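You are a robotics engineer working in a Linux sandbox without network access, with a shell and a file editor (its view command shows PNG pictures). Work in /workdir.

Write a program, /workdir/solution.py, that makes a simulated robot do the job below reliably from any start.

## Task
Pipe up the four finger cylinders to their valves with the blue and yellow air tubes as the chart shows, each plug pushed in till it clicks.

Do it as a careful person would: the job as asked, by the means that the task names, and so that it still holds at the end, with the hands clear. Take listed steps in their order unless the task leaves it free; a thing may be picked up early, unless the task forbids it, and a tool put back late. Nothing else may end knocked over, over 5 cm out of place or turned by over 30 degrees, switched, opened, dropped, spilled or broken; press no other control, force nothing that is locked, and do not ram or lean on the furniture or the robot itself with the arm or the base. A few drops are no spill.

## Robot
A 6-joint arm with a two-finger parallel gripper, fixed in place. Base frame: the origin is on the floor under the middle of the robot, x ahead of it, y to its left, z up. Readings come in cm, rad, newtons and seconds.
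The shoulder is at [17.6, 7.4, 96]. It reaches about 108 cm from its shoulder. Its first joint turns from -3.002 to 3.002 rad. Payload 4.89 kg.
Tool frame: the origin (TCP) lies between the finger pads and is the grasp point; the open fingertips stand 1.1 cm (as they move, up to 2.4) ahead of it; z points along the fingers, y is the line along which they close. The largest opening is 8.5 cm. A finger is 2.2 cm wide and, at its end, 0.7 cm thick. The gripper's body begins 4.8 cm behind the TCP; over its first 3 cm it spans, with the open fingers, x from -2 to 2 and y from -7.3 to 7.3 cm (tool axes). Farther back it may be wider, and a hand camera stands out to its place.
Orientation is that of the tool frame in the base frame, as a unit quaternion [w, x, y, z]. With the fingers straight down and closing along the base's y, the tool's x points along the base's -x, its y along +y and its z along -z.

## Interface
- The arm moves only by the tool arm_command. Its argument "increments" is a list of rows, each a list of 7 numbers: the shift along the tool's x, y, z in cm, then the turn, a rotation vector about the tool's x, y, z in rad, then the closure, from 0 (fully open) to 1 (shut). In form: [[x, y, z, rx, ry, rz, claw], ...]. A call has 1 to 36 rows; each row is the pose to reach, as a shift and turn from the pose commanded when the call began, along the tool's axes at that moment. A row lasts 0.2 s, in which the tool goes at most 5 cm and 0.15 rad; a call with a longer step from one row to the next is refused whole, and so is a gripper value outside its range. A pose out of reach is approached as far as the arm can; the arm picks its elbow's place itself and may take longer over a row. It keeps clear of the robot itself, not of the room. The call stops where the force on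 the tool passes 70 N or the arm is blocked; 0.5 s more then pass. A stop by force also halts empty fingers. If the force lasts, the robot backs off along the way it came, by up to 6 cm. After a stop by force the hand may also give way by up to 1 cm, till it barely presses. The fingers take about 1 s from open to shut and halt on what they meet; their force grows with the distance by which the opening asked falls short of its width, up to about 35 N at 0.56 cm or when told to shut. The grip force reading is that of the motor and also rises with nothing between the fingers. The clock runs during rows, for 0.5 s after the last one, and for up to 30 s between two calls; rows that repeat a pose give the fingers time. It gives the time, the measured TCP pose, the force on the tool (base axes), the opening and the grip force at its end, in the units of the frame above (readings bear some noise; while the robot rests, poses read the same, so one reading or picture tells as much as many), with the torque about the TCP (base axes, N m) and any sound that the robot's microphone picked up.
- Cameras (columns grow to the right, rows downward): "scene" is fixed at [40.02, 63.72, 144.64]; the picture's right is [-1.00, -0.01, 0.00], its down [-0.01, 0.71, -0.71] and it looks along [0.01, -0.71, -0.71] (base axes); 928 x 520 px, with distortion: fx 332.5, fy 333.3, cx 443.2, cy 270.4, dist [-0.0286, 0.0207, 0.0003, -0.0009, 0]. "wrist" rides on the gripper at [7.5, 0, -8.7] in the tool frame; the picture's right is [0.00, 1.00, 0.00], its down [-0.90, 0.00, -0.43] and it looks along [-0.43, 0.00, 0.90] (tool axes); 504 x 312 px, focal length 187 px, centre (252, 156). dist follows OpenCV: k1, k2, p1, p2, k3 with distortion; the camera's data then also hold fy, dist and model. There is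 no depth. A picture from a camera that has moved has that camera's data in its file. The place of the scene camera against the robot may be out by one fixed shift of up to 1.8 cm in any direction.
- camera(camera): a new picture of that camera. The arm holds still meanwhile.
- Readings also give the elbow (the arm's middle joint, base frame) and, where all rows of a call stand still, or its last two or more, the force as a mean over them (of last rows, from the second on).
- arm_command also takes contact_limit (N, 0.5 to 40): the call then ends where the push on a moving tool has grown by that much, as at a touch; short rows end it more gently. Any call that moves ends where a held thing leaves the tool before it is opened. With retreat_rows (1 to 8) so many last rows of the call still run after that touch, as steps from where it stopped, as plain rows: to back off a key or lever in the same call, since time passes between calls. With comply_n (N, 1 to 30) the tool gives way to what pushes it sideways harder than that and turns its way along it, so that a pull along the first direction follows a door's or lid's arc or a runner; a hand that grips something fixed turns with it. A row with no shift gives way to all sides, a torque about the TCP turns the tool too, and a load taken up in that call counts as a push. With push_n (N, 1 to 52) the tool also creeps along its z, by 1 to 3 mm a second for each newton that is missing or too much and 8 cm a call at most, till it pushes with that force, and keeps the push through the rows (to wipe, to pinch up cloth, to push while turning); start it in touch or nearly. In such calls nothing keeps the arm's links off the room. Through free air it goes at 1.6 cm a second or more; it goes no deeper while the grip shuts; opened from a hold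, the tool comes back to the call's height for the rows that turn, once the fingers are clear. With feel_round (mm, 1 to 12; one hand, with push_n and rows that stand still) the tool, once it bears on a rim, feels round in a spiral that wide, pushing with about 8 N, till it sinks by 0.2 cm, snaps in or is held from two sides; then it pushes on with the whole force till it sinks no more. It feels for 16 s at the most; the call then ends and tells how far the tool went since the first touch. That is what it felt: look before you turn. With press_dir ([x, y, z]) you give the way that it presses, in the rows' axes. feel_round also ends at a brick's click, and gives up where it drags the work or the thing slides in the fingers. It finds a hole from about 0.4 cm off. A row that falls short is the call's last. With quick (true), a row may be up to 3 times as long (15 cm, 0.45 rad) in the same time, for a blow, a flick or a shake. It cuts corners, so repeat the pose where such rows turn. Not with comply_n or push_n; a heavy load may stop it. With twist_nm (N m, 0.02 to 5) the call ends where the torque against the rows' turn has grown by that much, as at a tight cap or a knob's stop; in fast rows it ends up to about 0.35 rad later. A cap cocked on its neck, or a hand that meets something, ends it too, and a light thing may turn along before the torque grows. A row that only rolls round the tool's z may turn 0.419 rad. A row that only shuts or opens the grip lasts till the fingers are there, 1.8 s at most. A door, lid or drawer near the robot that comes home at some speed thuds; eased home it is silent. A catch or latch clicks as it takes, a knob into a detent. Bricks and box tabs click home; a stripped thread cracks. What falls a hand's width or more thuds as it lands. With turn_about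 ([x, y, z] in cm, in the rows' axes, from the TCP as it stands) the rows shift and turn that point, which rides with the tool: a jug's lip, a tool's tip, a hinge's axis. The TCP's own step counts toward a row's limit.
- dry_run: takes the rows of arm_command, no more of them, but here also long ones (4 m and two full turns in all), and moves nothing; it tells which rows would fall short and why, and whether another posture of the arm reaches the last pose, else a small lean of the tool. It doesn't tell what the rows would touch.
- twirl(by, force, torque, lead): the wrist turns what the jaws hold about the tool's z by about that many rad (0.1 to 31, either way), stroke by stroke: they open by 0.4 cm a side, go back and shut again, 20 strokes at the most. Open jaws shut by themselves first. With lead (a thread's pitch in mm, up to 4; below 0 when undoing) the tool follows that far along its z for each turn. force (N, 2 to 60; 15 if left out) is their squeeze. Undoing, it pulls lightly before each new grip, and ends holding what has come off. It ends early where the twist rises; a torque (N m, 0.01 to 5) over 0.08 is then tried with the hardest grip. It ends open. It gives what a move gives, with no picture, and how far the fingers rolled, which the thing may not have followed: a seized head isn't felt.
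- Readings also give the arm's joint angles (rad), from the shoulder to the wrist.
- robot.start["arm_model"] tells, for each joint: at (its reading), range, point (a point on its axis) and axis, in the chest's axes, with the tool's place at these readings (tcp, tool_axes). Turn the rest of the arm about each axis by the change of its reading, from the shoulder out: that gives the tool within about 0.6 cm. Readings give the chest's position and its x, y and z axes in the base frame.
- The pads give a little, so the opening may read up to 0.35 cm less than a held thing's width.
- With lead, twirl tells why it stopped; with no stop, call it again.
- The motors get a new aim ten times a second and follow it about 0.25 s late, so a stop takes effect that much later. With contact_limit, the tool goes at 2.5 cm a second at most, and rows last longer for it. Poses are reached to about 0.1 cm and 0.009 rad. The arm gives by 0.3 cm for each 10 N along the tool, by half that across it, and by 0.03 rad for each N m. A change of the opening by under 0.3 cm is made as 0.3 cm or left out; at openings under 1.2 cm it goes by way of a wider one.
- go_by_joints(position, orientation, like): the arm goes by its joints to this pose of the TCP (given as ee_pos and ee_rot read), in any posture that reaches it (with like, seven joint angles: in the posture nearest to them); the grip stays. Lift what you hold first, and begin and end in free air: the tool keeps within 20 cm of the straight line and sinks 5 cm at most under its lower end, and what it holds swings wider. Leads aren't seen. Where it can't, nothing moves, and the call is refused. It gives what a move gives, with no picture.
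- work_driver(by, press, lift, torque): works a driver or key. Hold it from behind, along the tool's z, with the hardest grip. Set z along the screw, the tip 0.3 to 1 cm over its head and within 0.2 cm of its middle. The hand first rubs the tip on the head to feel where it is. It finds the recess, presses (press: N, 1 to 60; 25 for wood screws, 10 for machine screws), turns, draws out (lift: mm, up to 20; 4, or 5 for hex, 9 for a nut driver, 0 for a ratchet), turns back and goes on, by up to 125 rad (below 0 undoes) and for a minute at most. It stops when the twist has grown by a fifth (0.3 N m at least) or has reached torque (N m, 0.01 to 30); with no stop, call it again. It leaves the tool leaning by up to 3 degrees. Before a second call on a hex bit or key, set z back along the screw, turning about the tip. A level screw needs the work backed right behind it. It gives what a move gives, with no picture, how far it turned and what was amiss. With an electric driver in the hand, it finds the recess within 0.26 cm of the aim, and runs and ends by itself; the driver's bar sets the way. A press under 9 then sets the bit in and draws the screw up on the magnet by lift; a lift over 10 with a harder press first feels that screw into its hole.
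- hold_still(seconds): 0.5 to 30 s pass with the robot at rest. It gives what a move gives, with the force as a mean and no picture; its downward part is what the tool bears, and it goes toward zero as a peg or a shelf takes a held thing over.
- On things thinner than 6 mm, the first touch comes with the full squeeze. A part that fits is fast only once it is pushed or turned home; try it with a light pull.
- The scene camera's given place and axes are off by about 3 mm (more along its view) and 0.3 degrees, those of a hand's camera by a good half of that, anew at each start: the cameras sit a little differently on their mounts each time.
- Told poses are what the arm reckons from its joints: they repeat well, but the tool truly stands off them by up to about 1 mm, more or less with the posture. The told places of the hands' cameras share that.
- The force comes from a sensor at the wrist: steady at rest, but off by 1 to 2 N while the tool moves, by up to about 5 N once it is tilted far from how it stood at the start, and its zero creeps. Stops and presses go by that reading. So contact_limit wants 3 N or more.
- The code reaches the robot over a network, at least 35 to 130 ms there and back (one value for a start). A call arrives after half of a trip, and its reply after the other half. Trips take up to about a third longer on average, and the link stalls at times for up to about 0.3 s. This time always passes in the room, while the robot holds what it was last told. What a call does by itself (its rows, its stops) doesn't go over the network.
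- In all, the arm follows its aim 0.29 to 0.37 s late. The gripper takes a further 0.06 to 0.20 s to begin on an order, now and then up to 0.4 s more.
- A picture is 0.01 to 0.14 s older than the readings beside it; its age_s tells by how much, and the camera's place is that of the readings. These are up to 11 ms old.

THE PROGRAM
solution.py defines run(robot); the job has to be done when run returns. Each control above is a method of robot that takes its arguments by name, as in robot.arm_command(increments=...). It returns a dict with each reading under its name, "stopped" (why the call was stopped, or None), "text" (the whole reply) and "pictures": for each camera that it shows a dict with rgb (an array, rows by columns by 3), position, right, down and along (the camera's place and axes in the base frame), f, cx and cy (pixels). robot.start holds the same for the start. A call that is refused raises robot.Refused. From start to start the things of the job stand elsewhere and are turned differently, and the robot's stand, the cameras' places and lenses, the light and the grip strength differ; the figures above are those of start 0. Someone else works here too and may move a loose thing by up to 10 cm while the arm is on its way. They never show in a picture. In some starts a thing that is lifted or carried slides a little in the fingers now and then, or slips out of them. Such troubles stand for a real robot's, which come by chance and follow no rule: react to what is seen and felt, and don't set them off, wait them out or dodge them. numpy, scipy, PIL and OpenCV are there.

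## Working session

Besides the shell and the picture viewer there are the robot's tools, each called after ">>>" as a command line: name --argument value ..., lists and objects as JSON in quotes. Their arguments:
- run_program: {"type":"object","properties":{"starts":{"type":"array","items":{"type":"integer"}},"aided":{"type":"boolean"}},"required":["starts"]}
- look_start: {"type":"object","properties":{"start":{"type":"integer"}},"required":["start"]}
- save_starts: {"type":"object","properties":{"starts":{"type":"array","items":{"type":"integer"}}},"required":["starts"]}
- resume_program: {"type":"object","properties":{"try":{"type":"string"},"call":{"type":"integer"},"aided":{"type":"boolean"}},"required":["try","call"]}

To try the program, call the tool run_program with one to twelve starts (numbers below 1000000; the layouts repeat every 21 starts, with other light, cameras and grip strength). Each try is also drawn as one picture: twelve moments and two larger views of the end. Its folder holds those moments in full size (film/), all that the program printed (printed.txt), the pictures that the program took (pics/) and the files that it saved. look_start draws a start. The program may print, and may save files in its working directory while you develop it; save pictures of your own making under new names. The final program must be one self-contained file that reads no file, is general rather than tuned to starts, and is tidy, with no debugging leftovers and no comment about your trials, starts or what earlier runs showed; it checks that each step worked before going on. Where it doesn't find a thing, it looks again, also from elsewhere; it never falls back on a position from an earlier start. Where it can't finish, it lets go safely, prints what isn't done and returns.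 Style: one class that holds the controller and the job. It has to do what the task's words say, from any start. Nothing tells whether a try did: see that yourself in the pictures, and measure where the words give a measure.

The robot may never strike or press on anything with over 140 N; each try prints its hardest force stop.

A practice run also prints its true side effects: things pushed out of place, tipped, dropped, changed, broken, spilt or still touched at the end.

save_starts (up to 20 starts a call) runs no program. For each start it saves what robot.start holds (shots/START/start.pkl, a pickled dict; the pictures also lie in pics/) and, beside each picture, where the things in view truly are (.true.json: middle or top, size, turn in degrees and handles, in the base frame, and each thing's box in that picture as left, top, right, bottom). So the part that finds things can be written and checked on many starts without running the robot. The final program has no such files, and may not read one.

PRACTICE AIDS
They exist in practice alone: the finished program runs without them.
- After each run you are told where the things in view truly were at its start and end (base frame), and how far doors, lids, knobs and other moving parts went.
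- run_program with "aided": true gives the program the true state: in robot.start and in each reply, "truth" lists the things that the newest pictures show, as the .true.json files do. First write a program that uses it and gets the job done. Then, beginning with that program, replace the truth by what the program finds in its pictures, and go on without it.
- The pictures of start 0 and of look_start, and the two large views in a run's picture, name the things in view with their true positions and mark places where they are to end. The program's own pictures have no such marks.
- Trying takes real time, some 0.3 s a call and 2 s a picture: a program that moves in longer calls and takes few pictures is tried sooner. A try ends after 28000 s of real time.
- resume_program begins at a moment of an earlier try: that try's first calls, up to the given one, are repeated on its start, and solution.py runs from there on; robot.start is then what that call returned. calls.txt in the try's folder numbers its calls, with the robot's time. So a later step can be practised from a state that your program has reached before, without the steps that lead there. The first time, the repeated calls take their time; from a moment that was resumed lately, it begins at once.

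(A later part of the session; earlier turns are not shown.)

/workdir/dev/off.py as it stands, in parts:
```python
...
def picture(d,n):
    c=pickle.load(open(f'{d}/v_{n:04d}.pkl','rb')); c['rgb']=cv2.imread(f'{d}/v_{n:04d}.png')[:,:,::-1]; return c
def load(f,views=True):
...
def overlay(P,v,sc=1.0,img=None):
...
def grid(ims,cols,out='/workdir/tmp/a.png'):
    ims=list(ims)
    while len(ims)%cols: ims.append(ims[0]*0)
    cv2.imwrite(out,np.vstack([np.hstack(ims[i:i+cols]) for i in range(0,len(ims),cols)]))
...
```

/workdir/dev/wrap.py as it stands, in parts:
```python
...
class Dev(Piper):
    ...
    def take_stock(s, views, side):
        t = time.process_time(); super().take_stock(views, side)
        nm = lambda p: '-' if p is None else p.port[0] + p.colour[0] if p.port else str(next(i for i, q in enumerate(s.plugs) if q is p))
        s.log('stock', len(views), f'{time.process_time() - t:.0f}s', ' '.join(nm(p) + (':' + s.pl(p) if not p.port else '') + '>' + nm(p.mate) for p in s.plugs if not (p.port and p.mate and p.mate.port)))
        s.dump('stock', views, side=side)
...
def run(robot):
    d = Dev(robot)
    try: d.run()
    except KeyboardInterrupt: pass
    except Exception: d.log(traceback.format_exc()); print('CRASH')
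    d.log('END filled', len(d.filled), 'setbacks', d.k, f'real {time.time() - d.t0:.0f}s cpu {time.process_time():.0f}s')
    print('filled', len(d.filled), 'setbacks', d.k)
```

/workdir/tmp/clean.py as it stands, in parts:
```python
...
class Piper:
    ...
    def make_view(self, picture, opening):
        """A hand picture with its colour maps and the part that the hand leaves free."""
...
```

```bash
cd /workdir; for s in 11 2; do echo == $s; grep -v -e ' stock ' -e ' refit ' -e ' hold ' runs/010_start$s/log.txt | cut -c1-170; done
```

```text
== 11
4 5s chart BADC 0.42 [27.62 18.2   0.1 ]
12 18s calib 57 0.1 [61.93 -0.03 74.03] [-0.09  0.1   0.09  0.1   0.   -0.11]
29 59s pick b[-14.3  22.6   0.7]y-93p-0 slant 40 cost 0.91 z [-0.03 -0.77 -0.64] held [-0.21  0.    2.83]
41 87s enter ('1', 'blue') yaw 285 True 0.60 [ 0.04 -0.03]
44 92s   ! snap None F [-3.8 -7.2 21. ] [-12.1  11.5  10. ]
44 92s push True 0:0.89 0:1.27
63 124s pick b[-16.8  20.7   0.7]y149p-0 slant 58 cost 0.90 z [-0.45  0.28 -0.85] held [0.44 0.   2.74]
75 161s enter ('B', 'blue') yaw 270 True 0.84 f:0.84 [0.09 0.04]
79 168s   ! snap None F [-2.9 -3.  19.9] [0.8 6.3 9.4]
79 168s push True 0:0.85 0:0.85 3:1.37
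99 231s pick y[13.6 24.9  0.7]y-101p-0 slant 40 cost 0.90 z [-0.14 -0.75 -0.64] held [-0.21  0.    2.83]
112 281s enter ('1', 'yellow') yaw 285 True 0.73 f:0.73 [ 0.04 -0.08]
115 286s   ! snap None F [-2.4 -3.1 13.9] [-8.1 11.7 10. ]
115 286s push True 0:0.80 0:1.17
134 322s pick y[16.9 20.   0.8]y35p-22 slant 40 cost 0.10 z [ 0.39  0.26 -0.89] held [-0.11  0.    2.74]
148 363s enter ('B', 'yellow') yaw 240 True 0.79 f:0.79 [-0.09 -0.04]
150 366s   ! snap None F [ 0.7  1.8 11.8] [8.9 5.9 9.7]
150 366s push True 0:1.20
170 421s pick y[-9.6 24.1  0.7]y-84p-0 slant 65 cost 0.90 z [ 0.06 -0.42 -0.91] held [0.58 0.   2.75]
177 433s lay_down
181 443s laid [-8.  28.5 11.1]
193 457s SETBACK [('A', 'yellow'), ('2', 'yellow')] no plug for it is in sight
207 496s pick y[-7.9 23.   0.7]y-84p0 slant 40 cost 1.19 z [ 0.09 -0.76 -0.64] held [-0.21  0.    2.83]
219 526s enter ('A', 'yellow') yaw 255 True 0.41 [-0.01 -0.04]
221 529s   ! snap None F [-1.8 -2.1 11.8] [ 8.5 14.5  9.8]
221 529s push True 0:1.15
236 550s SETBACK [('A', 'yellow'), ('2', 'yellow')] no plug for it is in sight
252 586s SETBACK [('A', 'yellow'), ('2', 'yellow')] the plug is no longer where it was seen
264 601s SETBACK [('A', 'yellow'), ('2', 'yellow')] no plug for it is in sight
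278 635s SETBACK [('A', 'yellow'), ('2', 'yellow')] no plug for it is in sight
290 655s SETBACK [('A', 'yellow'), ('2', 'yellow')] no plug for it is in sight
302 684s SETBACK [('A', 'yellow'), ('2', 'yellow')] no plug for it is in sight
314 735s SETBACK [('A', 'yellow'), ('2', 'yellow')] no plug for it is in sight
330 770s pick b[ 0.  22.   0.7]y-94p-0 slant 40 cost 0.90 z [-0.05 -0.76 -0.64] held [-0.21  0.    2.83]
342 798s enter ('A', 'blue') yaw 270 True 0.45 [ 0.11 -0.  ]
345 803s   ! snap None F [ 0.7 -3.  17.7] [ 0.8 14.6  9.6]
345 803s push True 0:0.89 0:1.33
364 841s pick b[ 5.  18.3  1.3]y129p-41 slant 46 cost 0.30 z [-0.28 -0.11 -0.95] held [0.22 0.   2.63]
379 885s enter ('2', 'blue') yaw 330 True 0.45 [-0.04 -0.06]
382 890s   ! snap None F [-0.3 -3.2 19.9] [-13.2   4.1   9.8]
382 890s push True 0:0.97 0:1.37
401 929s pick y[-18.  -27.9   0.7]y91p0 slant 40 cost 0.90 z [-0.    0.77 -0.64] held [-0.21  0.    2.83]
414 972s enter ('4', 'yellow') yaw 75 True 0.67 f:0.67 [0.09 0.07]
416 975s   ! snap None F [-2.2  3.1 15.9] [ -8.  -11.5  10.2]
416 975s push True 0:1.13
431 999s SETBACK [('4', 'yellow'), ('C', 'yellow')] no plug for it is in sight
441 1031s SETBACK [('4', 'yellow'), ('C', 'yellow')] no plug for it is in sight
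441 1031s END filled 8 setbacks 10 real 1026s cpu 224s
== 2
4 5s chart BADC 0.44 [27.56 21.69  0.1 ]
12 17s calib 59 0.14 [66.85 -4.98 74.08] [-0.    0.01 -0.23  0.14 -0.05 -0.01]
29 45s pick b[-12.8  23.4   0.6]y-91p-0 slant 40 cost 0.91 z [-0.   -0.77 -0.64] held [-0.21  0.    2.83]
44 76s enter ('1', 'blue') yaw 285 True 0.62 [ 0.01 -0.04]
46 78s   ! snap None F [-1.   0.  12.8] [-12.1  11.5  10. ]
46 78s push True 0:1.34
65 116s pick b[-15.9  21.2   0.7]y147p-10 slant 46 cost 0.46 z [-0.47  0.31 -0.83] held [0.07 0.   2.78]
78 150s enter ('B', 'blue') yaw 255 True 0.65 [ 0.12 -0.09]
80 153s   ! snap None F [ 3.1 -0.5  8.1] [1.3 6.1 9.5]
80 153s push True 0:1.42
101 201s pick y[16.1 26.1  0.6]y-97p0 slant 46 cost 0.99 z [-0.07 -0.69 -0.72] held [-0.02  0.    2.88]
115 236s enter ('1', 'yellow') yaw 285 True 0.51 [ 0.06 -0.03]
117 239s   ! snap None F [-0.2  0.3 14.9] [-8.1 11.6 10. ]
117 239s push True 0:1.20
137 288s pick y[16.3 20.3  0.7]y24p-22 slant 46 cost 0.19 z [ 0.34  0.15 -0.93] held [0.07 0.   2.78]
151 322s enter ('B', 'yellow') yaw 240 True 0.72 f:0.72 [ 0.04 -0.11]
153 324s   ! snap None F [-1.7  0.8 13.3] [9.1 5.8 9.6]
153 324s push True 0:1.31
168 345s SETBACK [('A', 'yellow'), ('2', 'yellow')] the plug can't be gripped where it lies
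180 379s SETBACK [('A', 'yellow'), ('2', 'yellow')] no plug for it is in sight
196 443s pick y[-7.4  9.6 11.1]y-52p78 slant 145 cost 0.02 z [ 0.16 -0.37 -0.92] held [-0.06  0.    2.37]
203 460s SETBACK [('A', 'yellow'), ('2', 'yellow')] the fingers did not close on the plug's barrel
221 513s pick y[-11.3  29.3   0.6]y-116p-0 slant 65 cost 0.90 z [-0.18 -0.38 -0.91] held [0.58 0.   2.75]
228 525s lay_down
232 540s laid [-12.1  28.4  11.1]
244 553s SETBACK [('A', 'yellow'), ('2', 'yellow')] the plug can't be gripped where it lies
260 619s pick y[-6.5 25.   0.6]y-75p0 slant 40 cost 0.90 z [ 0.2  -0.74 -0.64] held [-0.21  0.    2.83]
275 661s enter ('A', 'yellow') yaw 255 True 0.43 [ 0.08 -0.01]
277 664s   ! snap None F [0.1 0.3 8.7] [ 8.6 14.5  9.8]
277 664s push True 0:1.16
292 705s SETBACK [('A', 'yellow'), ('2', 'yellow')] no plug for it is in sight
302 739s SETBACK [('A', 'yellow'), ('2', 'yellow')] no plug for it is in sight
314 783s SETBACK [('A', 'yellow'), ('2', 'yellow')] no plug for it is in sight
330 878s pick y[-5.8 18.3  1.2]y148p-42 slant 58 cost 1.09 z [ 0.16 -0.09 -0.98] held [0.55 0.   2.55]
341 908s enter ('2', 'yellow') yaw 0 True 0.60 [ 0.07 -0.04]
344 912s   ! snap None F [ 2.3 -0.4 18.4] [-9.5  3.1  9.7]
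344 912s push True 0:0.99 0:1.41
363 976s pick b[ 0.1 22.9  0.6]y-87p-0 slant 40 cost 0.98 z [ 0.04 -0.76 -0.64] held [-0.21  0.    2.83]
376 1016s enter ('A', 'blue') yaw 240 True 1.06 f:1.06 [0.21 0.02]
380 1023s   ! snap None F [-2.7 -1.2 18. ] [ 1.9 14.3  9.6]
380 1023s push True 0:1.06 0:1.07 3:1.50
400 1083s pick b[ 5.7 19.6  0.7]y127p-25 slant 52 cost 0.58 z [-0.27  0.09 -0.96] held [0.25 0.   2.78]
412 1118s enter ('2', 'blue') yaw 330 True 0.63 [ 0.08 -0.08]
415 1122s   ! snap None F [ 1.8  0.2 19.1] [-13.4   4.2   9.7]
415 1122s push True 0:1.08 0:1.47
434 1202s pick y[-18.1 -21.1   0.6]y72p-0 slant 40 cost 0.97 z [ 0.24  0.73 -0.64] held [-0.21  0.    2.83]
446 1232s enter ('4', 'yellow') yaw 45 True 0.41 [ 0.04 -0.07]
448 1235s   ! snap None F [-2.6  2.2 12. ] [ -9.  -11.1  10.2]
448 1235s push True 0:1.09
463 1268s SETBACK [('4', 'yellow'), ('C', 'yellow')] no plug for it is in sight
479 1345s pick y[ -9.3 -18.8   0.9]y-118p-27 slant 46 cost 0.50 z [-0.26 -0.19 -0.95] held [0.07 0.   2.78]
490 1372s enter ('C', 'yellow') yaw 75 True 0.68 [ 0.09 -0.01]
492 1375s   ! snap None F [-3.1  0.7 11.5] [ 7.6 -6.1  9.7]
492 1375s push True 0:1.27
511 1456s pick b[ -8.2 -26.2   0.6]y88p-0 slant 40 cost 0.91 z [ 0.03  0.77 -0.64] held [-0.21  0.    2.83]
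524 1486s enter ('4', 'blue') yaw 75 True 0.55 [ 0.04 -0.07]
527 1490s   ! snap None F [-3.9 -0.9 20.8] [-12.1 -11.6   9.9]
527 1490s push True 0:1.25 0:1.41
546 1556s pick b[ -3.4 -19.4   0.8]y-86p-25 slant 52 cost 0.63 z [ 0.02 -0.23 -0.97] held [0.25 0.   2.78]
557 1582s enter ('C', 'blue') yaw 90 True 0.44 [0.1  0.05]
560 1586s   ! snap None F [ 0.7 -0.2 16. ] [ 0.8 -6.2  9.5]
560 1586s push True 0:0.94 0:1.36
579 1653s pick y[  2.2 -22.8   0.6]y93p0 slant 40 cost 0.90 z [-0.03  0.77 -0.64] held [-0.21  0.    2.83]
592 1682s enter ('D', 'yellow') yaw 105 True 0.63 [ 0.07 -0.04]
595 1686s   ! snap None F [-1.8 -1.8 18.8] [  8.5 -14.6   9.7]
595 1686s push True 0:0.92 0:1.32
611 1727s SETBACK [('D', 'yellow'), ('3', 'yellow')] no plug for it is in sight
621 1767s SETBACK [('D', 'yellow'), ('3', 'yellow')] no plug for it is in sight
621 1767s END filled 13 setbacks 10 real 1865s cpu 688s
```

```bash
cd /workdir; for s in 3 7 9 14; do echo == $s; grep -v -e ' stock ' -e ' refit ' -e ' hold ' -e 'snap' runs/010_start$s/log.txt | cut -c1-150; done
```

```text
== 3
4 5s chart BADC 0.46 [21.58 11.24  0.1 ]
12 18s calib 59 0.13 [76.91 -5.02 74.04] [-0.09  0.03  0.41 -0.02  0.09  0.02]
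29 49s pick b[-13.9  22.1   0.7]y-77p-0 slant 40 cost 0.91 z [ 0.18 -0.74 -0.64] held [-0.21  0.    2.83]
43 79s enter ('1', 'blue') yaw 285 True 0.51 [0.05 0.  ]
46 84s push True 0:0.94 0:1.32
65 122s pick b[-16.7  19.2   0.7]y154p-12 slant 65 cost 0.94 z [-0.24 -0.17 -0.96] held [0.63 0.   2.63]
72 132s lay_down
76 147s laid [-13.6  27.2  11.5]
92 176s pick b[-15.8  24.6   0.7]y152p-0 slant 40 cost 0.90 z [-0.68  0.36 -0.64] held [-0.21  0.    2.83]
104 213s enter ('B', 'blue') yaw 270 True 0.88 f:0.88 [ 0.15 -0.02]
106 216s push True 0:1.38
127 264s pick y[ 8.4 26.1  0.7]y-69p-0 slant 40 cost 0.90 z [ 0.28 -0.71 -0.64] held [-0.21  0.    2.83]
140 303s enter ('1', 'yellow') yaw 285 True 0.73 f:0.73 [ 0.06 -0.06]
142 306s push True 0:1.23
157 330s SETBACK [('1', 'yellow'), ('B', 'yellow')] no plug for it is in sight
170 358s SETBACK [('1', 'yellow'), ('B', 'yellow')] no plug for it is in sight
182 385s SETBACK [('1', 'yellow'), ('B', 'yellow')] no plug for it is in sight
195 428s SETBACK [('1', 'yellow'), ('B', 'yellow')] no plug for it is in sight
209 472s SETBACK [('1', 'yellow'), ('B', 'yellow')] no plug for it is in sight
221 493s SETBACK [('1', 'yellow'), ('B', 'yellow')] no plug for it is in sight
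235 526s SETBACK [('1', 'yellow'), ('B', 'yellow')] no plug for it is in sight
249 572s SETBACK [('1', 'yellow'), ('B', 'yellow')] no plug for it is in sight
262 601s SETBACK [('1', 'yellow'), ('B', 'yellow')] no plug for it is in sight
274 625s SETBACK [('A', 'yellow'), ('2', 'yellow')] no plug for it is in sight
274 625s END filled 3 setbacks 10 real 609s cpu 138s
== 7
4 5s chart BADC 0.45 [25.24 25.06  0.1 ]
12 18s calib 59 0.1 [ 81.97 -10.01  74.03] [ 0.09  0.1  -0.12  0.03 -0.09 -0.11]
29 56s pick b[-17.2  22.8   0.7]y-73p-0 slant 46 cost 0.19 z [ 0.21 -0.66 -0.72] held [0.07 0.   2.78]
42 92s enter ('1', 'blue') yaw 285 True 0.80 f:0.80 [-0.07 -0.12]
44 95s push True 0:1.26
59 119s SETBACK [('1', 'blue'), ('B', 'blue')] no plug for it is in sight
69 152s SETBACK [('1', 'blue'), ('B', 'blue')] no plug for it is in sight
82 186s SETBACK [('1', 'blue'), ('B', 'blue')] no plug for it is in sight
96 226s SETBACK [('1', 'blue'), ('B', 'blue')] no plug for it is in sight
109 267s SETBACK [('1', 'blue'), ('B', 'blue')] no plug for it is in sight
121 303s SETBACK [('1', 'blue'), ('B', 'blue')] no plug for it is in sight
135 338s SETBACK [('1', 'blue'), ('B', 'blue')] no plug for it is in sight
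147 384s SETBACK [('1', 'blue'), ('B', 'blue')] no plug for it is in sight
161 430s SETBACK [('1', 'blue'), ('B', 'blue')] no plug for it is in sight
177 501s pick y[-3.5 23.8  0.7]y-102p0 slant 46 cost 0.19 z [-0.14 -0.68 -0.72] held [0.07 0.   2.78]
190 536s enter ('1', 'yellow') yaw 285 True 0.65 f:0.65 [-0.14  0.06]
193 540s push True 0:0.75 0:1.14
212 592s pick y[-8.2 21.9  0.9]y132p-20 slant 40 cost 0.25 z [-0.43  0.29 -0.85] held [-0.11  0.    2.74]
224 632s enter ('B', 'yellow') yaw 255 True 0.65 f:0.65 [-0.14 -0.06]
226 635s push True 0:1.16
247 715s pick y[ 6.8 28.   0.7]y-112p-0 slant 130 cost 0.47 z [ 0.24  0.59 -0.77] held [-0.36  0.    2.33]
254 729s lay_down
258 750s laid [-16.   15.9  10.1]
275 808s SETBACK [('A', 'yellow'), ('2', 'yellow')] the plug can't be gripped where it lies
275 808s END filled 3 setbacks 10 real 792s cpu 245s
== 9
4 6s chart BADC 0.45 [20.48 27.3   0.1 ]
12 18s calib 57 0.15 [71.81 -5.05 74.01] [-0.1  -0.03  0.22  0.12  0.16 -0.01]
29 60s pick b[-17.   23.8   0.7]y-102p-0 slant 40 cost 0.11 z [-0.15 -0.75 -0.64] held [-0.11  0.    2.74]
42 98s enter ('1', 'blue') yaw 285 True 0.84 f:0.84 [ 0.05 -0.08]
44 101s push True 0:1.35
59 121s SETBACK [('1', 'blue'), ('B', 'blue')] no plug for it is in sight
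69 144s SETBACK [('1', 'blue'), ('B', 'blue')] no plug for it is in sight
81 169s SETBACK [('1', 'blue'), ('B', 'blue')] no plug for it is in sight
95 217s pick b[-12.7  19.1   0.8]y127p-24 slant 40 cost 0.23 z [-0.37  0.28 -0.89] held [-0.11  0.    2.74]
108 250s enter ('B', 'blue') yaw 270 True 0.83 f:0.83 [ 0.13 -0.17]
110 252s push True 0:1.41
131 300s pick y[10.8 24.3  0.7]y-73p-0 slant 40 cost 0.10 z [ 0.23 -0.73 -0.64] held [-0.11  0.    2.74]
143 332s enter ('1', 'yellow') yaw 285 True 0.50 [0.07 0.05]
145 335s push True 0:1.05
165 384s pick y[14.6 23.3  0.8]y33p-22 slant 40 cost 0.03 z [ 0.4   0.26 -0.88] held [0.22 0.   2.47]
178 419s enter ('B', 'yellow') yaw 255 True 0.71 f:0.71 [ 0.05 -0.04]
180 422s push True 0:1.25
199 491s pick y[-5.9 24.2  0.7]y-65p-0 slant 40 cost 0.15 z [ 0.33 -0.69 -0.64] held [-0.11  0.    2.74]
211 521s enter ('A', 'yellow') yaw 255 True 0.52 [0.07 0.03]
213 524s push True 0:1.24
228 546s SETBACK [('A', 'yellow'), ('2', 'yellow')] no plug for it is in sight
240 579s SETBACK [('A', 'yellow'), ('2', 'yellow')] no plug for it is in sight
250 609s SETBACK [('A', 'yellow'), ('2', 'yellow')] no plug for it is in sight
262 638s SETBACK [('A', 'yellow'), ('2', 'yellow')] no plug for it is in sight
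274 667s SETBACK [('A', 'yellow'), ('2', 'yellow')] no plug for it is in sight
288 714s SETBACK [('A', 'yellow'), ('2', 'yellow')] no plug for it is in sight
300 758s SETBACK [('A', 'yellow'), ('2', 'yellow')] no plug for it is in sight
300 758s END filled 5 setbacks 10 real 840s cpu 262s
== 14
4 5s chart BADC 0.47 [23.31 22.83  0.1 ]
12 18s calib 58 0.12 [ 76.91 -10.05  74.07] [ 0.08  0.1  -0.19  0.15 -0.07 -0.09]
29 49s pick b[-12.6  29.4   0.6]y-100p0 slant 40 cost 0.91 z [-0.12 -0.76 -0.64] held [-0.21  0.    2.83]
41 79s enter ('1', 'blue') yaw 285 True 0.73 [-0.   -0.01]
43 82s push True 0:1.39
62 124s pick b[-14.8  24.9   0.7]y133p-17 slant 40 cost 0.24 z [-0.28  0.49 -0.83] held [-0.11  0.    2.74]
73 153s enter ('B', 'blue') yaw 270 True 0.57 [ 0.09 -0.  ]
75 156s push True 0:1.40
96 205s pick y[ 9.3 23.7  0.6]y-74p0 slant 40 cost 0.92 z [ 0.22 -0.74 -0.64] held [-0.21  0.    2.83]
110 243s enter ('1', 'yellow') yaw 270 True 0.56 f:0.56 [ 0.01 -0.29]
113 247s push True 0:0.86 0:1.22
128 274s SETBACK [('1', 'yellow'), ('B', 'yellow')] no plug for it is in sight
140 302s SETBACK [('1', 'yellow'), ('B', 'yellow')] no plug for it is in sight
152 338s SETBACK [('1', 'yellow'), ('B', 'yellow')] no plug for it is in sight
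169 406s pick y[ 9.7 18.3  1.3]y53p-40 slant 40 cost 0.19 z [ 0.22  0.06 -0.97] held [0.06 0.   2.6 ]
181 433s enter ('B', 'yellow') yaw 270 True 0.50 [-0.03 -0.04]
183 436s push True 0:1.31
202 493s pick y[-8.  22.9  0.6]y-88p-0 slant 40 cost 0.90 z [ 0.03 -0.77 -0.64] held [-0.21  0.    2.83]
215 525s enter ('A', 'yellow') yaw 255 True 0.63 [0.02 0.  ]
217 528s push True 0:1.29
232 551s SETBACK [('A', 'yellow'), ('2', 'yellow')] no plug for it is in sight
244 588s SETBACK [('A', 'yellow'), ('2', 'yellow')] no plug for it is in sight
256 640s SETBACK [('A', 'yellow'), ('2', 'yellow')] no plug for it is in sight
268 680s SETBACK [('A', 'yellow'), ('2', 'yellow')] no plug for it is in sight
282 727s SETBACK [('A', 'yellow'), ('2', 'yellow')] no plug for it is in sight
292 752s SETBACK [('A', 'yellow'), ('2', 'yellow')] no plug for it is in sight
302 808s SETBACK [('A', 'yellow'), ('2', 'yellow')] no plug for it is in sight
302 808s END filled 5 setbacks 10 real 896s cpu 263s
```

```bash
cd /workdir; ls runs/010_start7/*stock* | head -4; grep ' stock ' runs/010_start7/log.txt | head -4 | cut -c1-600; python3 - <<'E'
import sys; sys.path.insert(0,'dev')
from off import *
P,V,D=load('runs/010_start7/d_0059_stock.pkl')
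grid([overlay(P,v,1.3) for v in V],2)
E
```

```text
runs/010_start7/d_0025_stock.pkl
runs/010_start7/d_0059_stock.pkl
runs/010_start7/d_0069_stock.pkl
runs/010_start7/d_0082_stock.pkl
25 35s stock 6 14s 0:b[-17.2  22.8   0.6]y-74p-5>1 1:b[-13.2  24.1   0.6]y-74p-5>0 2:b[ 0.1 21.7  0.7]y-91p-6>3 3:b[ 4.3 21.5  0.7]y-91p-3>2 4:b[31.3  2.8 14.9]y140p21>- 5:b[23.1 16.7  9.9]y-178p10>- 6:b[25.9 18.8  7.5]y176p59>- 7:b[26.4  3.2 17.6]y178p42>- 8:y[ 6.8 28.   0.6]y-111p-3>11 9:y[-3.5 23.9  0.6]y-102p1>10 10:y[-7.5 24.7  0.6]y-102p2>9 11:y[10.7 26.3  0.6]y-110p-5>8 12:y[26.4 -3.8  4.7]y166p-4>- 13:y[ 7.9 55.9 11.2]y-91p37>- 14:y[  6.7 -11.    9.2]y128p47>- 15:y[26.2 16.7 11.7]y140p39>- 16:y[11.9 51.6 14.5]y-86p43>- 17:y[17.  44.2 15.4]y-152p20>-
59 119s stock 6 17s 1b>- 1:b[-11.2  19.2   0.9]y120p-23>- 2:b[ 0.2 21.7  0.7]y-91p-5>3 3:b[ 4.3 21.5  0.7]y-91p-5>2 4:b[23.1 16.7  9.8]y-179p8>- 5:b[-0.4  4.8  6.3]y-33p24>- 6:b[29.7 -3.2 10.5]y76p66>- 7:b[ 5.1 33.1  0.3]y83p1>- 8:y[ 6.9 28.   0.5]y-111p-2>11 9:y[-7.5 24.7  0.6]y-102p1>10 10:y[-3.4 23.9  0.6]y-102p2>9 11:y[10.7 26.3  0.6]y-110p-6>8 12:y[26.5 -3.8  5.2]y166p16>- 13:y[ 7.5 55.5 11.5]y-96p36>- 14:y[26.1 16.8 11.9]y140p41>- 15:y[  6.9 -11.7   8.6]y136p48>- 16:y[19.  46.1 14.3]y-135p31>-
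69 152s stock 5 10s 1b>- 1:b[-11.2  19.2   0.9]y119p-23>- 2:b[ 4.4 21.5  0.6]y-91p-3>3 3:b[ 0.2 21.7  0.7]y-92p-2>2 4:b[  6.7 -12.2   9.9]y81p5>- 5:b[-0.4  6.1  6.3]y61p43>- 6:b[-7.9 15.1  2.6]y67p41>- 7:y[10.7 26.5  0.8]y-110p-4>10 8:y[-7.5 24.7  0.6]y-102p1>9 9:y[-3.4 23.9  0.6]y-102p1>8 10:y[ 6.8 28.   0.7]y-111p-4>7 11:y[14.9 53.5 12.3]y20p-5>- 12:y[ 8.7 56.1 10.4]y106p-28>-
82 186s stock 6 12s 1b>- 1:b[ 0.2 21.7  0.7]y-92p-2>3 2:b[-11.2  19.2   1. ]y119p-21>- 3:b[ 4.4 21.5  0.7]y-91p-5>1 4:b[29.2  6.3 10.4]y62p59>- 5:y[-7.5 24.8  0.6]y-102p2>6 6:y[-3.4 23.9  0.6]y-102p3>5 7:y[ 6.9 27.9  0.7]y-111p-2>8 8:y[10.8 26.5  0.6]y-111p-2>7 9:y[-1.9 -5.8 13.5]y94p8>-
```

View /workdir/tmp/a.png

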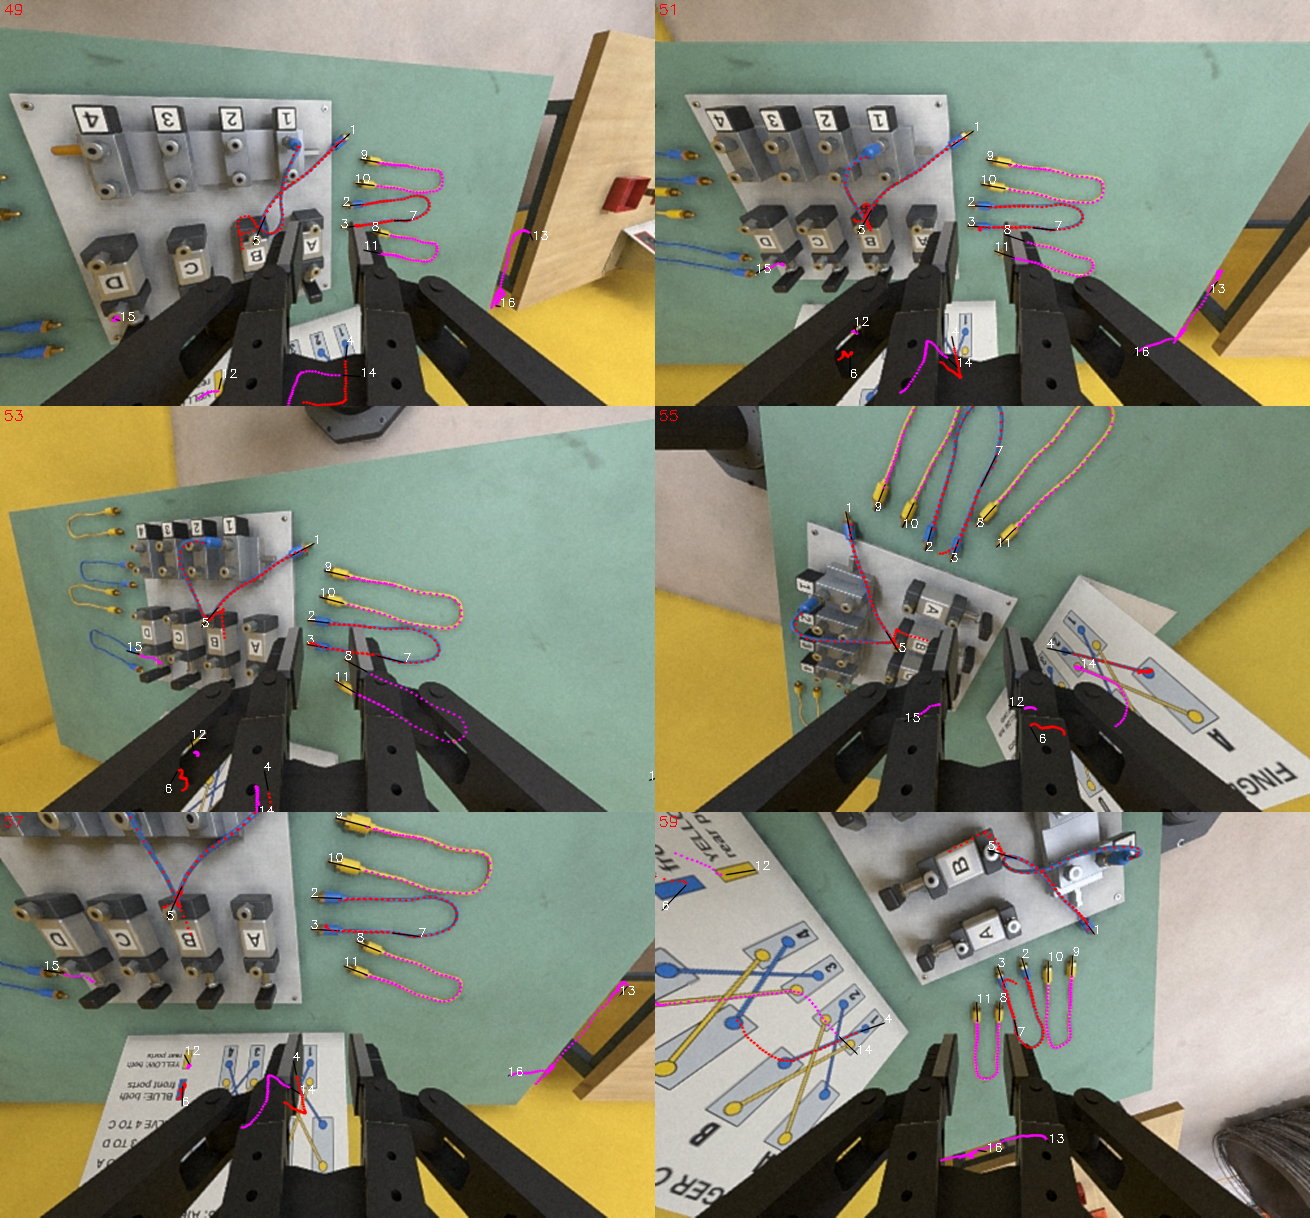

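```bash
cd /workdir; ls runs/010_*/*stock* | wc -l; python3 - <<'E'
import sys; sys.path.insert(0,'dev')
from off import *
t=time.time()
P,V,D=load('runs/010_start2/d_0611_stock.pkl')
print('load',time.time()-t)
for t in V[1].truth: print({k:v for k,v in t.items()})
import cProfile,pstats
cProfile.run("P.take_stock(V,D['side'])",'tmp/prof')
pstats.Stats('tmp/prof').sort_stats('cumtime').print_stats(16)
grid([overlay(P,v,1.3) for v in V],2)
E
```

```text
101
load 0.175079345703125
{'name': 'blue air tube', 'centre': [61.7, -0.9, 82.7], 'corners': [[65.6, -2.6, 85.5], [67.6, -0.8, 84.4], [55.3, 4.6, 84.7], [55.3, 4.6, 84.7]], 'top_z': 86.9}
{'name': 'blue tube plug', 'centre': [67.7, -0.8, 81.9], 'size': [1.4, 1.4, 3.9], 'yaw': -13.0, 'tilt': 1, 'foot_top_z': [79.9, 83.8]}
{'name': 'blue tube plug', 'centre': [55.3, 4.6, 82.2], 'size': [1.4, 1.4, 3.9], 'yaw': 106.0, 'tilt': 1, 'foot_top_z': [80.2, 84.1]}
{'name': 'blue air tube', 'centre': [63.5, -0.4, 87.6], 'corners': [[65.8, -5.6, 88.2], [66.6, -5.0, 87.3], [67.7, 7.6, 84.3], [55.3, -1.8, 84.7]], 'top_z': 88.9}
{'name': 'blue tube plug', 'centre': [67.7, 7.6, 81.8], 'size': [1.4, 1.4, 3.9], 'yaw': 62.0, 'tilt': 0, 'foot_top_z': [79.8, 83.7]}
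{'name': 'blue tube plug', 'centre': [55.3, -1.8, 82.2], 'size': [1.4, 1.4, 3.9], 'yaw': -145.0, 'tilt': 0, 'foot_top_z': [80.2, 84.1]}
{'name': 'blue air tube', 'centre': [62.2, -8.4, 87.5], 'corners': [[55.3, -14.6, 84.7], [67.8, -9.1, 86.2], [63.2, -3.2, 88.5], [55.3, -14.6, 84.7]], 'top_z': 89.0}
{'name': 'blue tube plug', 'centre': [55.3, -14.6, 82.2], 'size': [1.4, 1.4, 3.9], 'yaw': 74.0, 'tilt': 0, 'foot_top_z': [80.2, 84.1]}
{'name': 'blue tube plug', 'centre': [67.7, -9.2, 81.8], 'size': [1.4, 1.4, 3.9], 'yaw': -1.0, 'tilt': 2, 'foot_top_z': [79.8, 83.7]}
{'name': 'blue air tube', 'centre': [74.8, -41.3, 74.3], 'corners': [[71.5, -47.8, 74.2], [80.5, -36.3, 74.7], [78.7, -32.9, 74.7], [69.2, -45.4, 74.2]], 'top_z': 74.7}
{'name': 'blue tube plug', 'centre': [80.2, -30.9, 74.7], 'size': [1.4, 1.4, 3.9], 'yaw': -34.0, 'tilt': 90, 'foot_top_z': [74.0, 75.4]}
{'name': 'blue tube plug', 'centre': [81.4, -33.9, 74.7], 'size': [1.4, 1.4, 3.9], 'yaw': -25.0, 'tilt': 90, 'foot_top_z': [74.0, 75.4]}
{'name': 'yellow air tube', 'centre': [70.0, 0.4, 85.2], 'corners': [[59.3, -1.9, 86.6], [76.4, 4.2, 84.7], [74.9, 7.6, 84.9], [59.3, -1.8, 86.1]], 'top_z': 88.1}
{'name': 'yellow tube plug', 'centre': [59.3, -1.8, 82.2], 'size': [1.4, 1.4, 3.9], 'yaw': 29.0, 'tilt': 0, 'foot_top_z': [80.2, 84.1]}
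{'name': 'yellow tube plug', 'centre': [74.9, 7.6, 81.9], 'size': [1.4, 1.4, 3.9], 'yaw': 77.0, 'tilt': 0, 'foot_top_z': [79.9, 83.8]}
{'name': 'yellow air tube', 'centre': [67.8, 0.1, 84.5], 'corners': [[71.0, -3.8, 85.7], [75.0, -0.9, 85.7], [59.3, 4.6, 84.7], [59.3, 4.6, 84.7]], 'top_z': 87.6}
Fri Dec 25 03:19:27 2026    tmp/prof

         32898811 function calls (32896171 primitive calls) in 45.748 seconds

   Ordered by: cumulative time
   List reduced from 334 to 16 due to restriction <16>

   ncalls  tottime  percall  cumtime  percall filename:lineno(function)
        1    0.000    0.000   45.748   45.748 {built-in method builtins.exec}
        1    0.000    0.000   45.748   45.748 <string>:1(<module>)
        1    0.003    0.003   45.748   45.748 <string>:922(take_stock)
        2    0.199    0.099   42.201   21.100 <string>:577(find_plugs)
      132    0.045    0.000   38.731    0.293 <string>:529(fit_plug)
    67290    1.305    0.000   32.587    0.000 <string>:210(plug_cover)
    13981    0.237    0.000   32.528    0.002 <string>:540(misfit)
    66054    0.620    0.000   32.409    0.000 <string>:521(plug_misfit)
   336450   17.746    0.000   30.787    0.000 <string>:194(cylinder_cover)
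```

View /workdir/tmp/a.png

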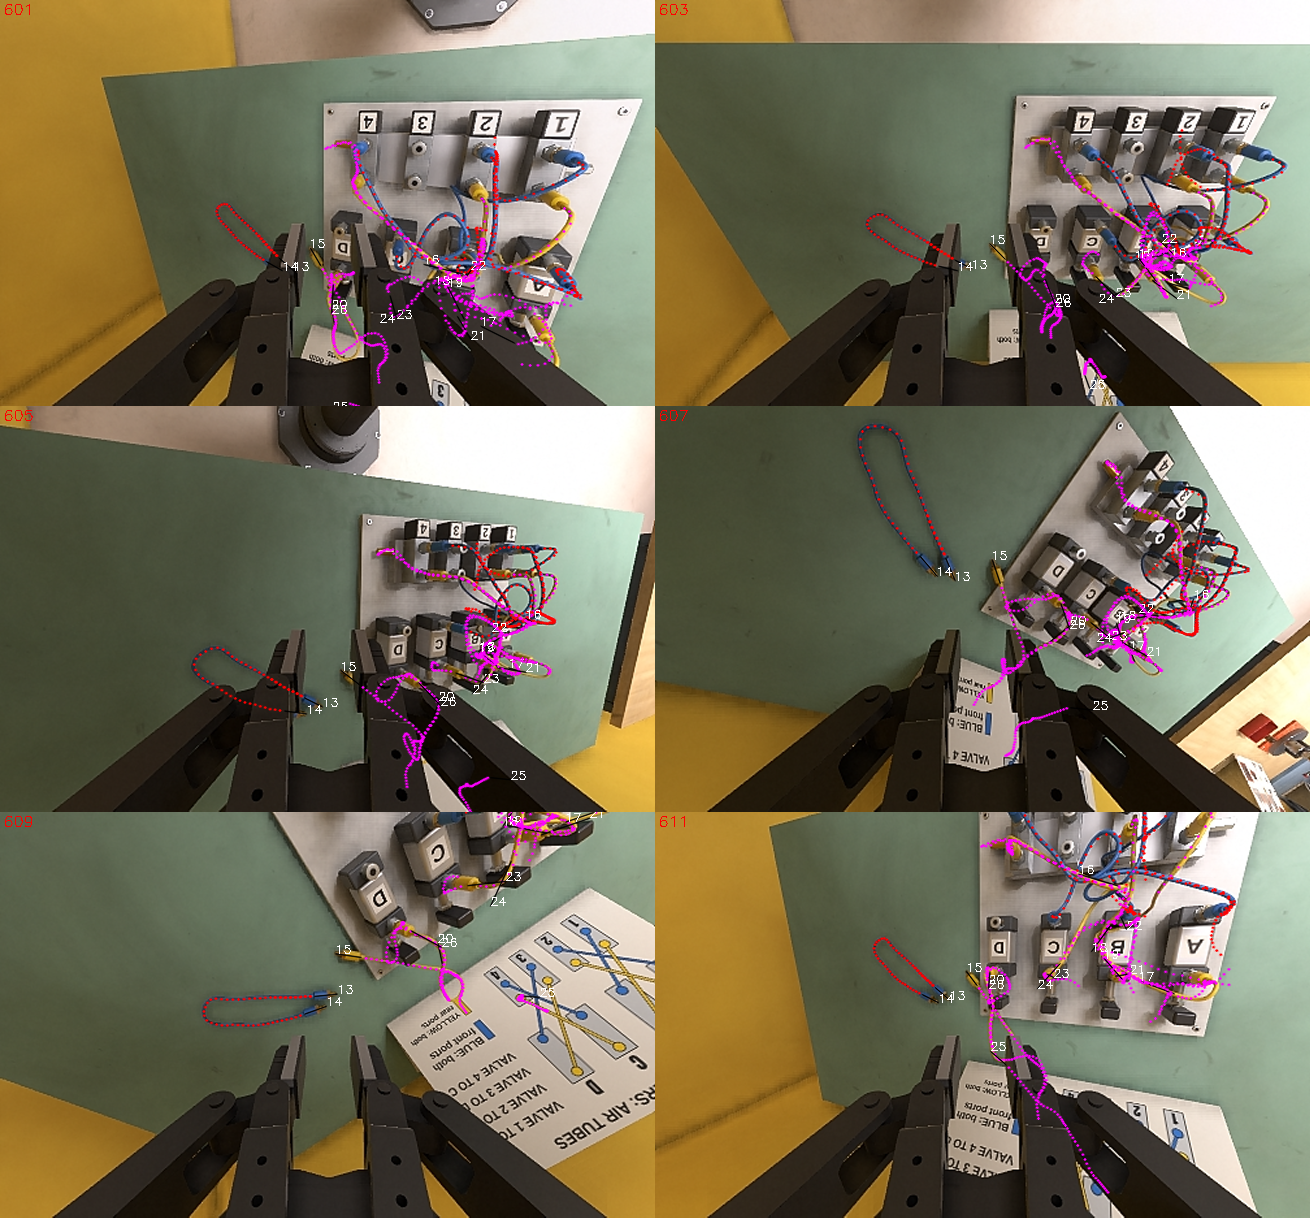

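```bash
cd /workdir; python3 - <<'E'
import sys; sys.path.insert(0,'dev')
from off import *
P,V,D=load('runs/010_start2/d_0611_stock.pkl')
pic=picture('runs/010_start2',611)
ims=[]
for o in (0,2.5,5.5,8.5):
    v=P.make_view(pic,o); print(o,v.free.mean())
    ims.append(cv2.cvtColor((v.free*200+30).astype(np.uint8),cv2.COLOR_GRAY2BGR))
ims.append(cv2.imread('runs/010_start2/v_0002.png'));ims.append(cv2.imread('runs/010_start2/v_0004.png'))
grid(ims,2)
E
```

```text
0 0.80416924
2.5 0.794026
5.5 0.78687805
8.5 0.7811292
```

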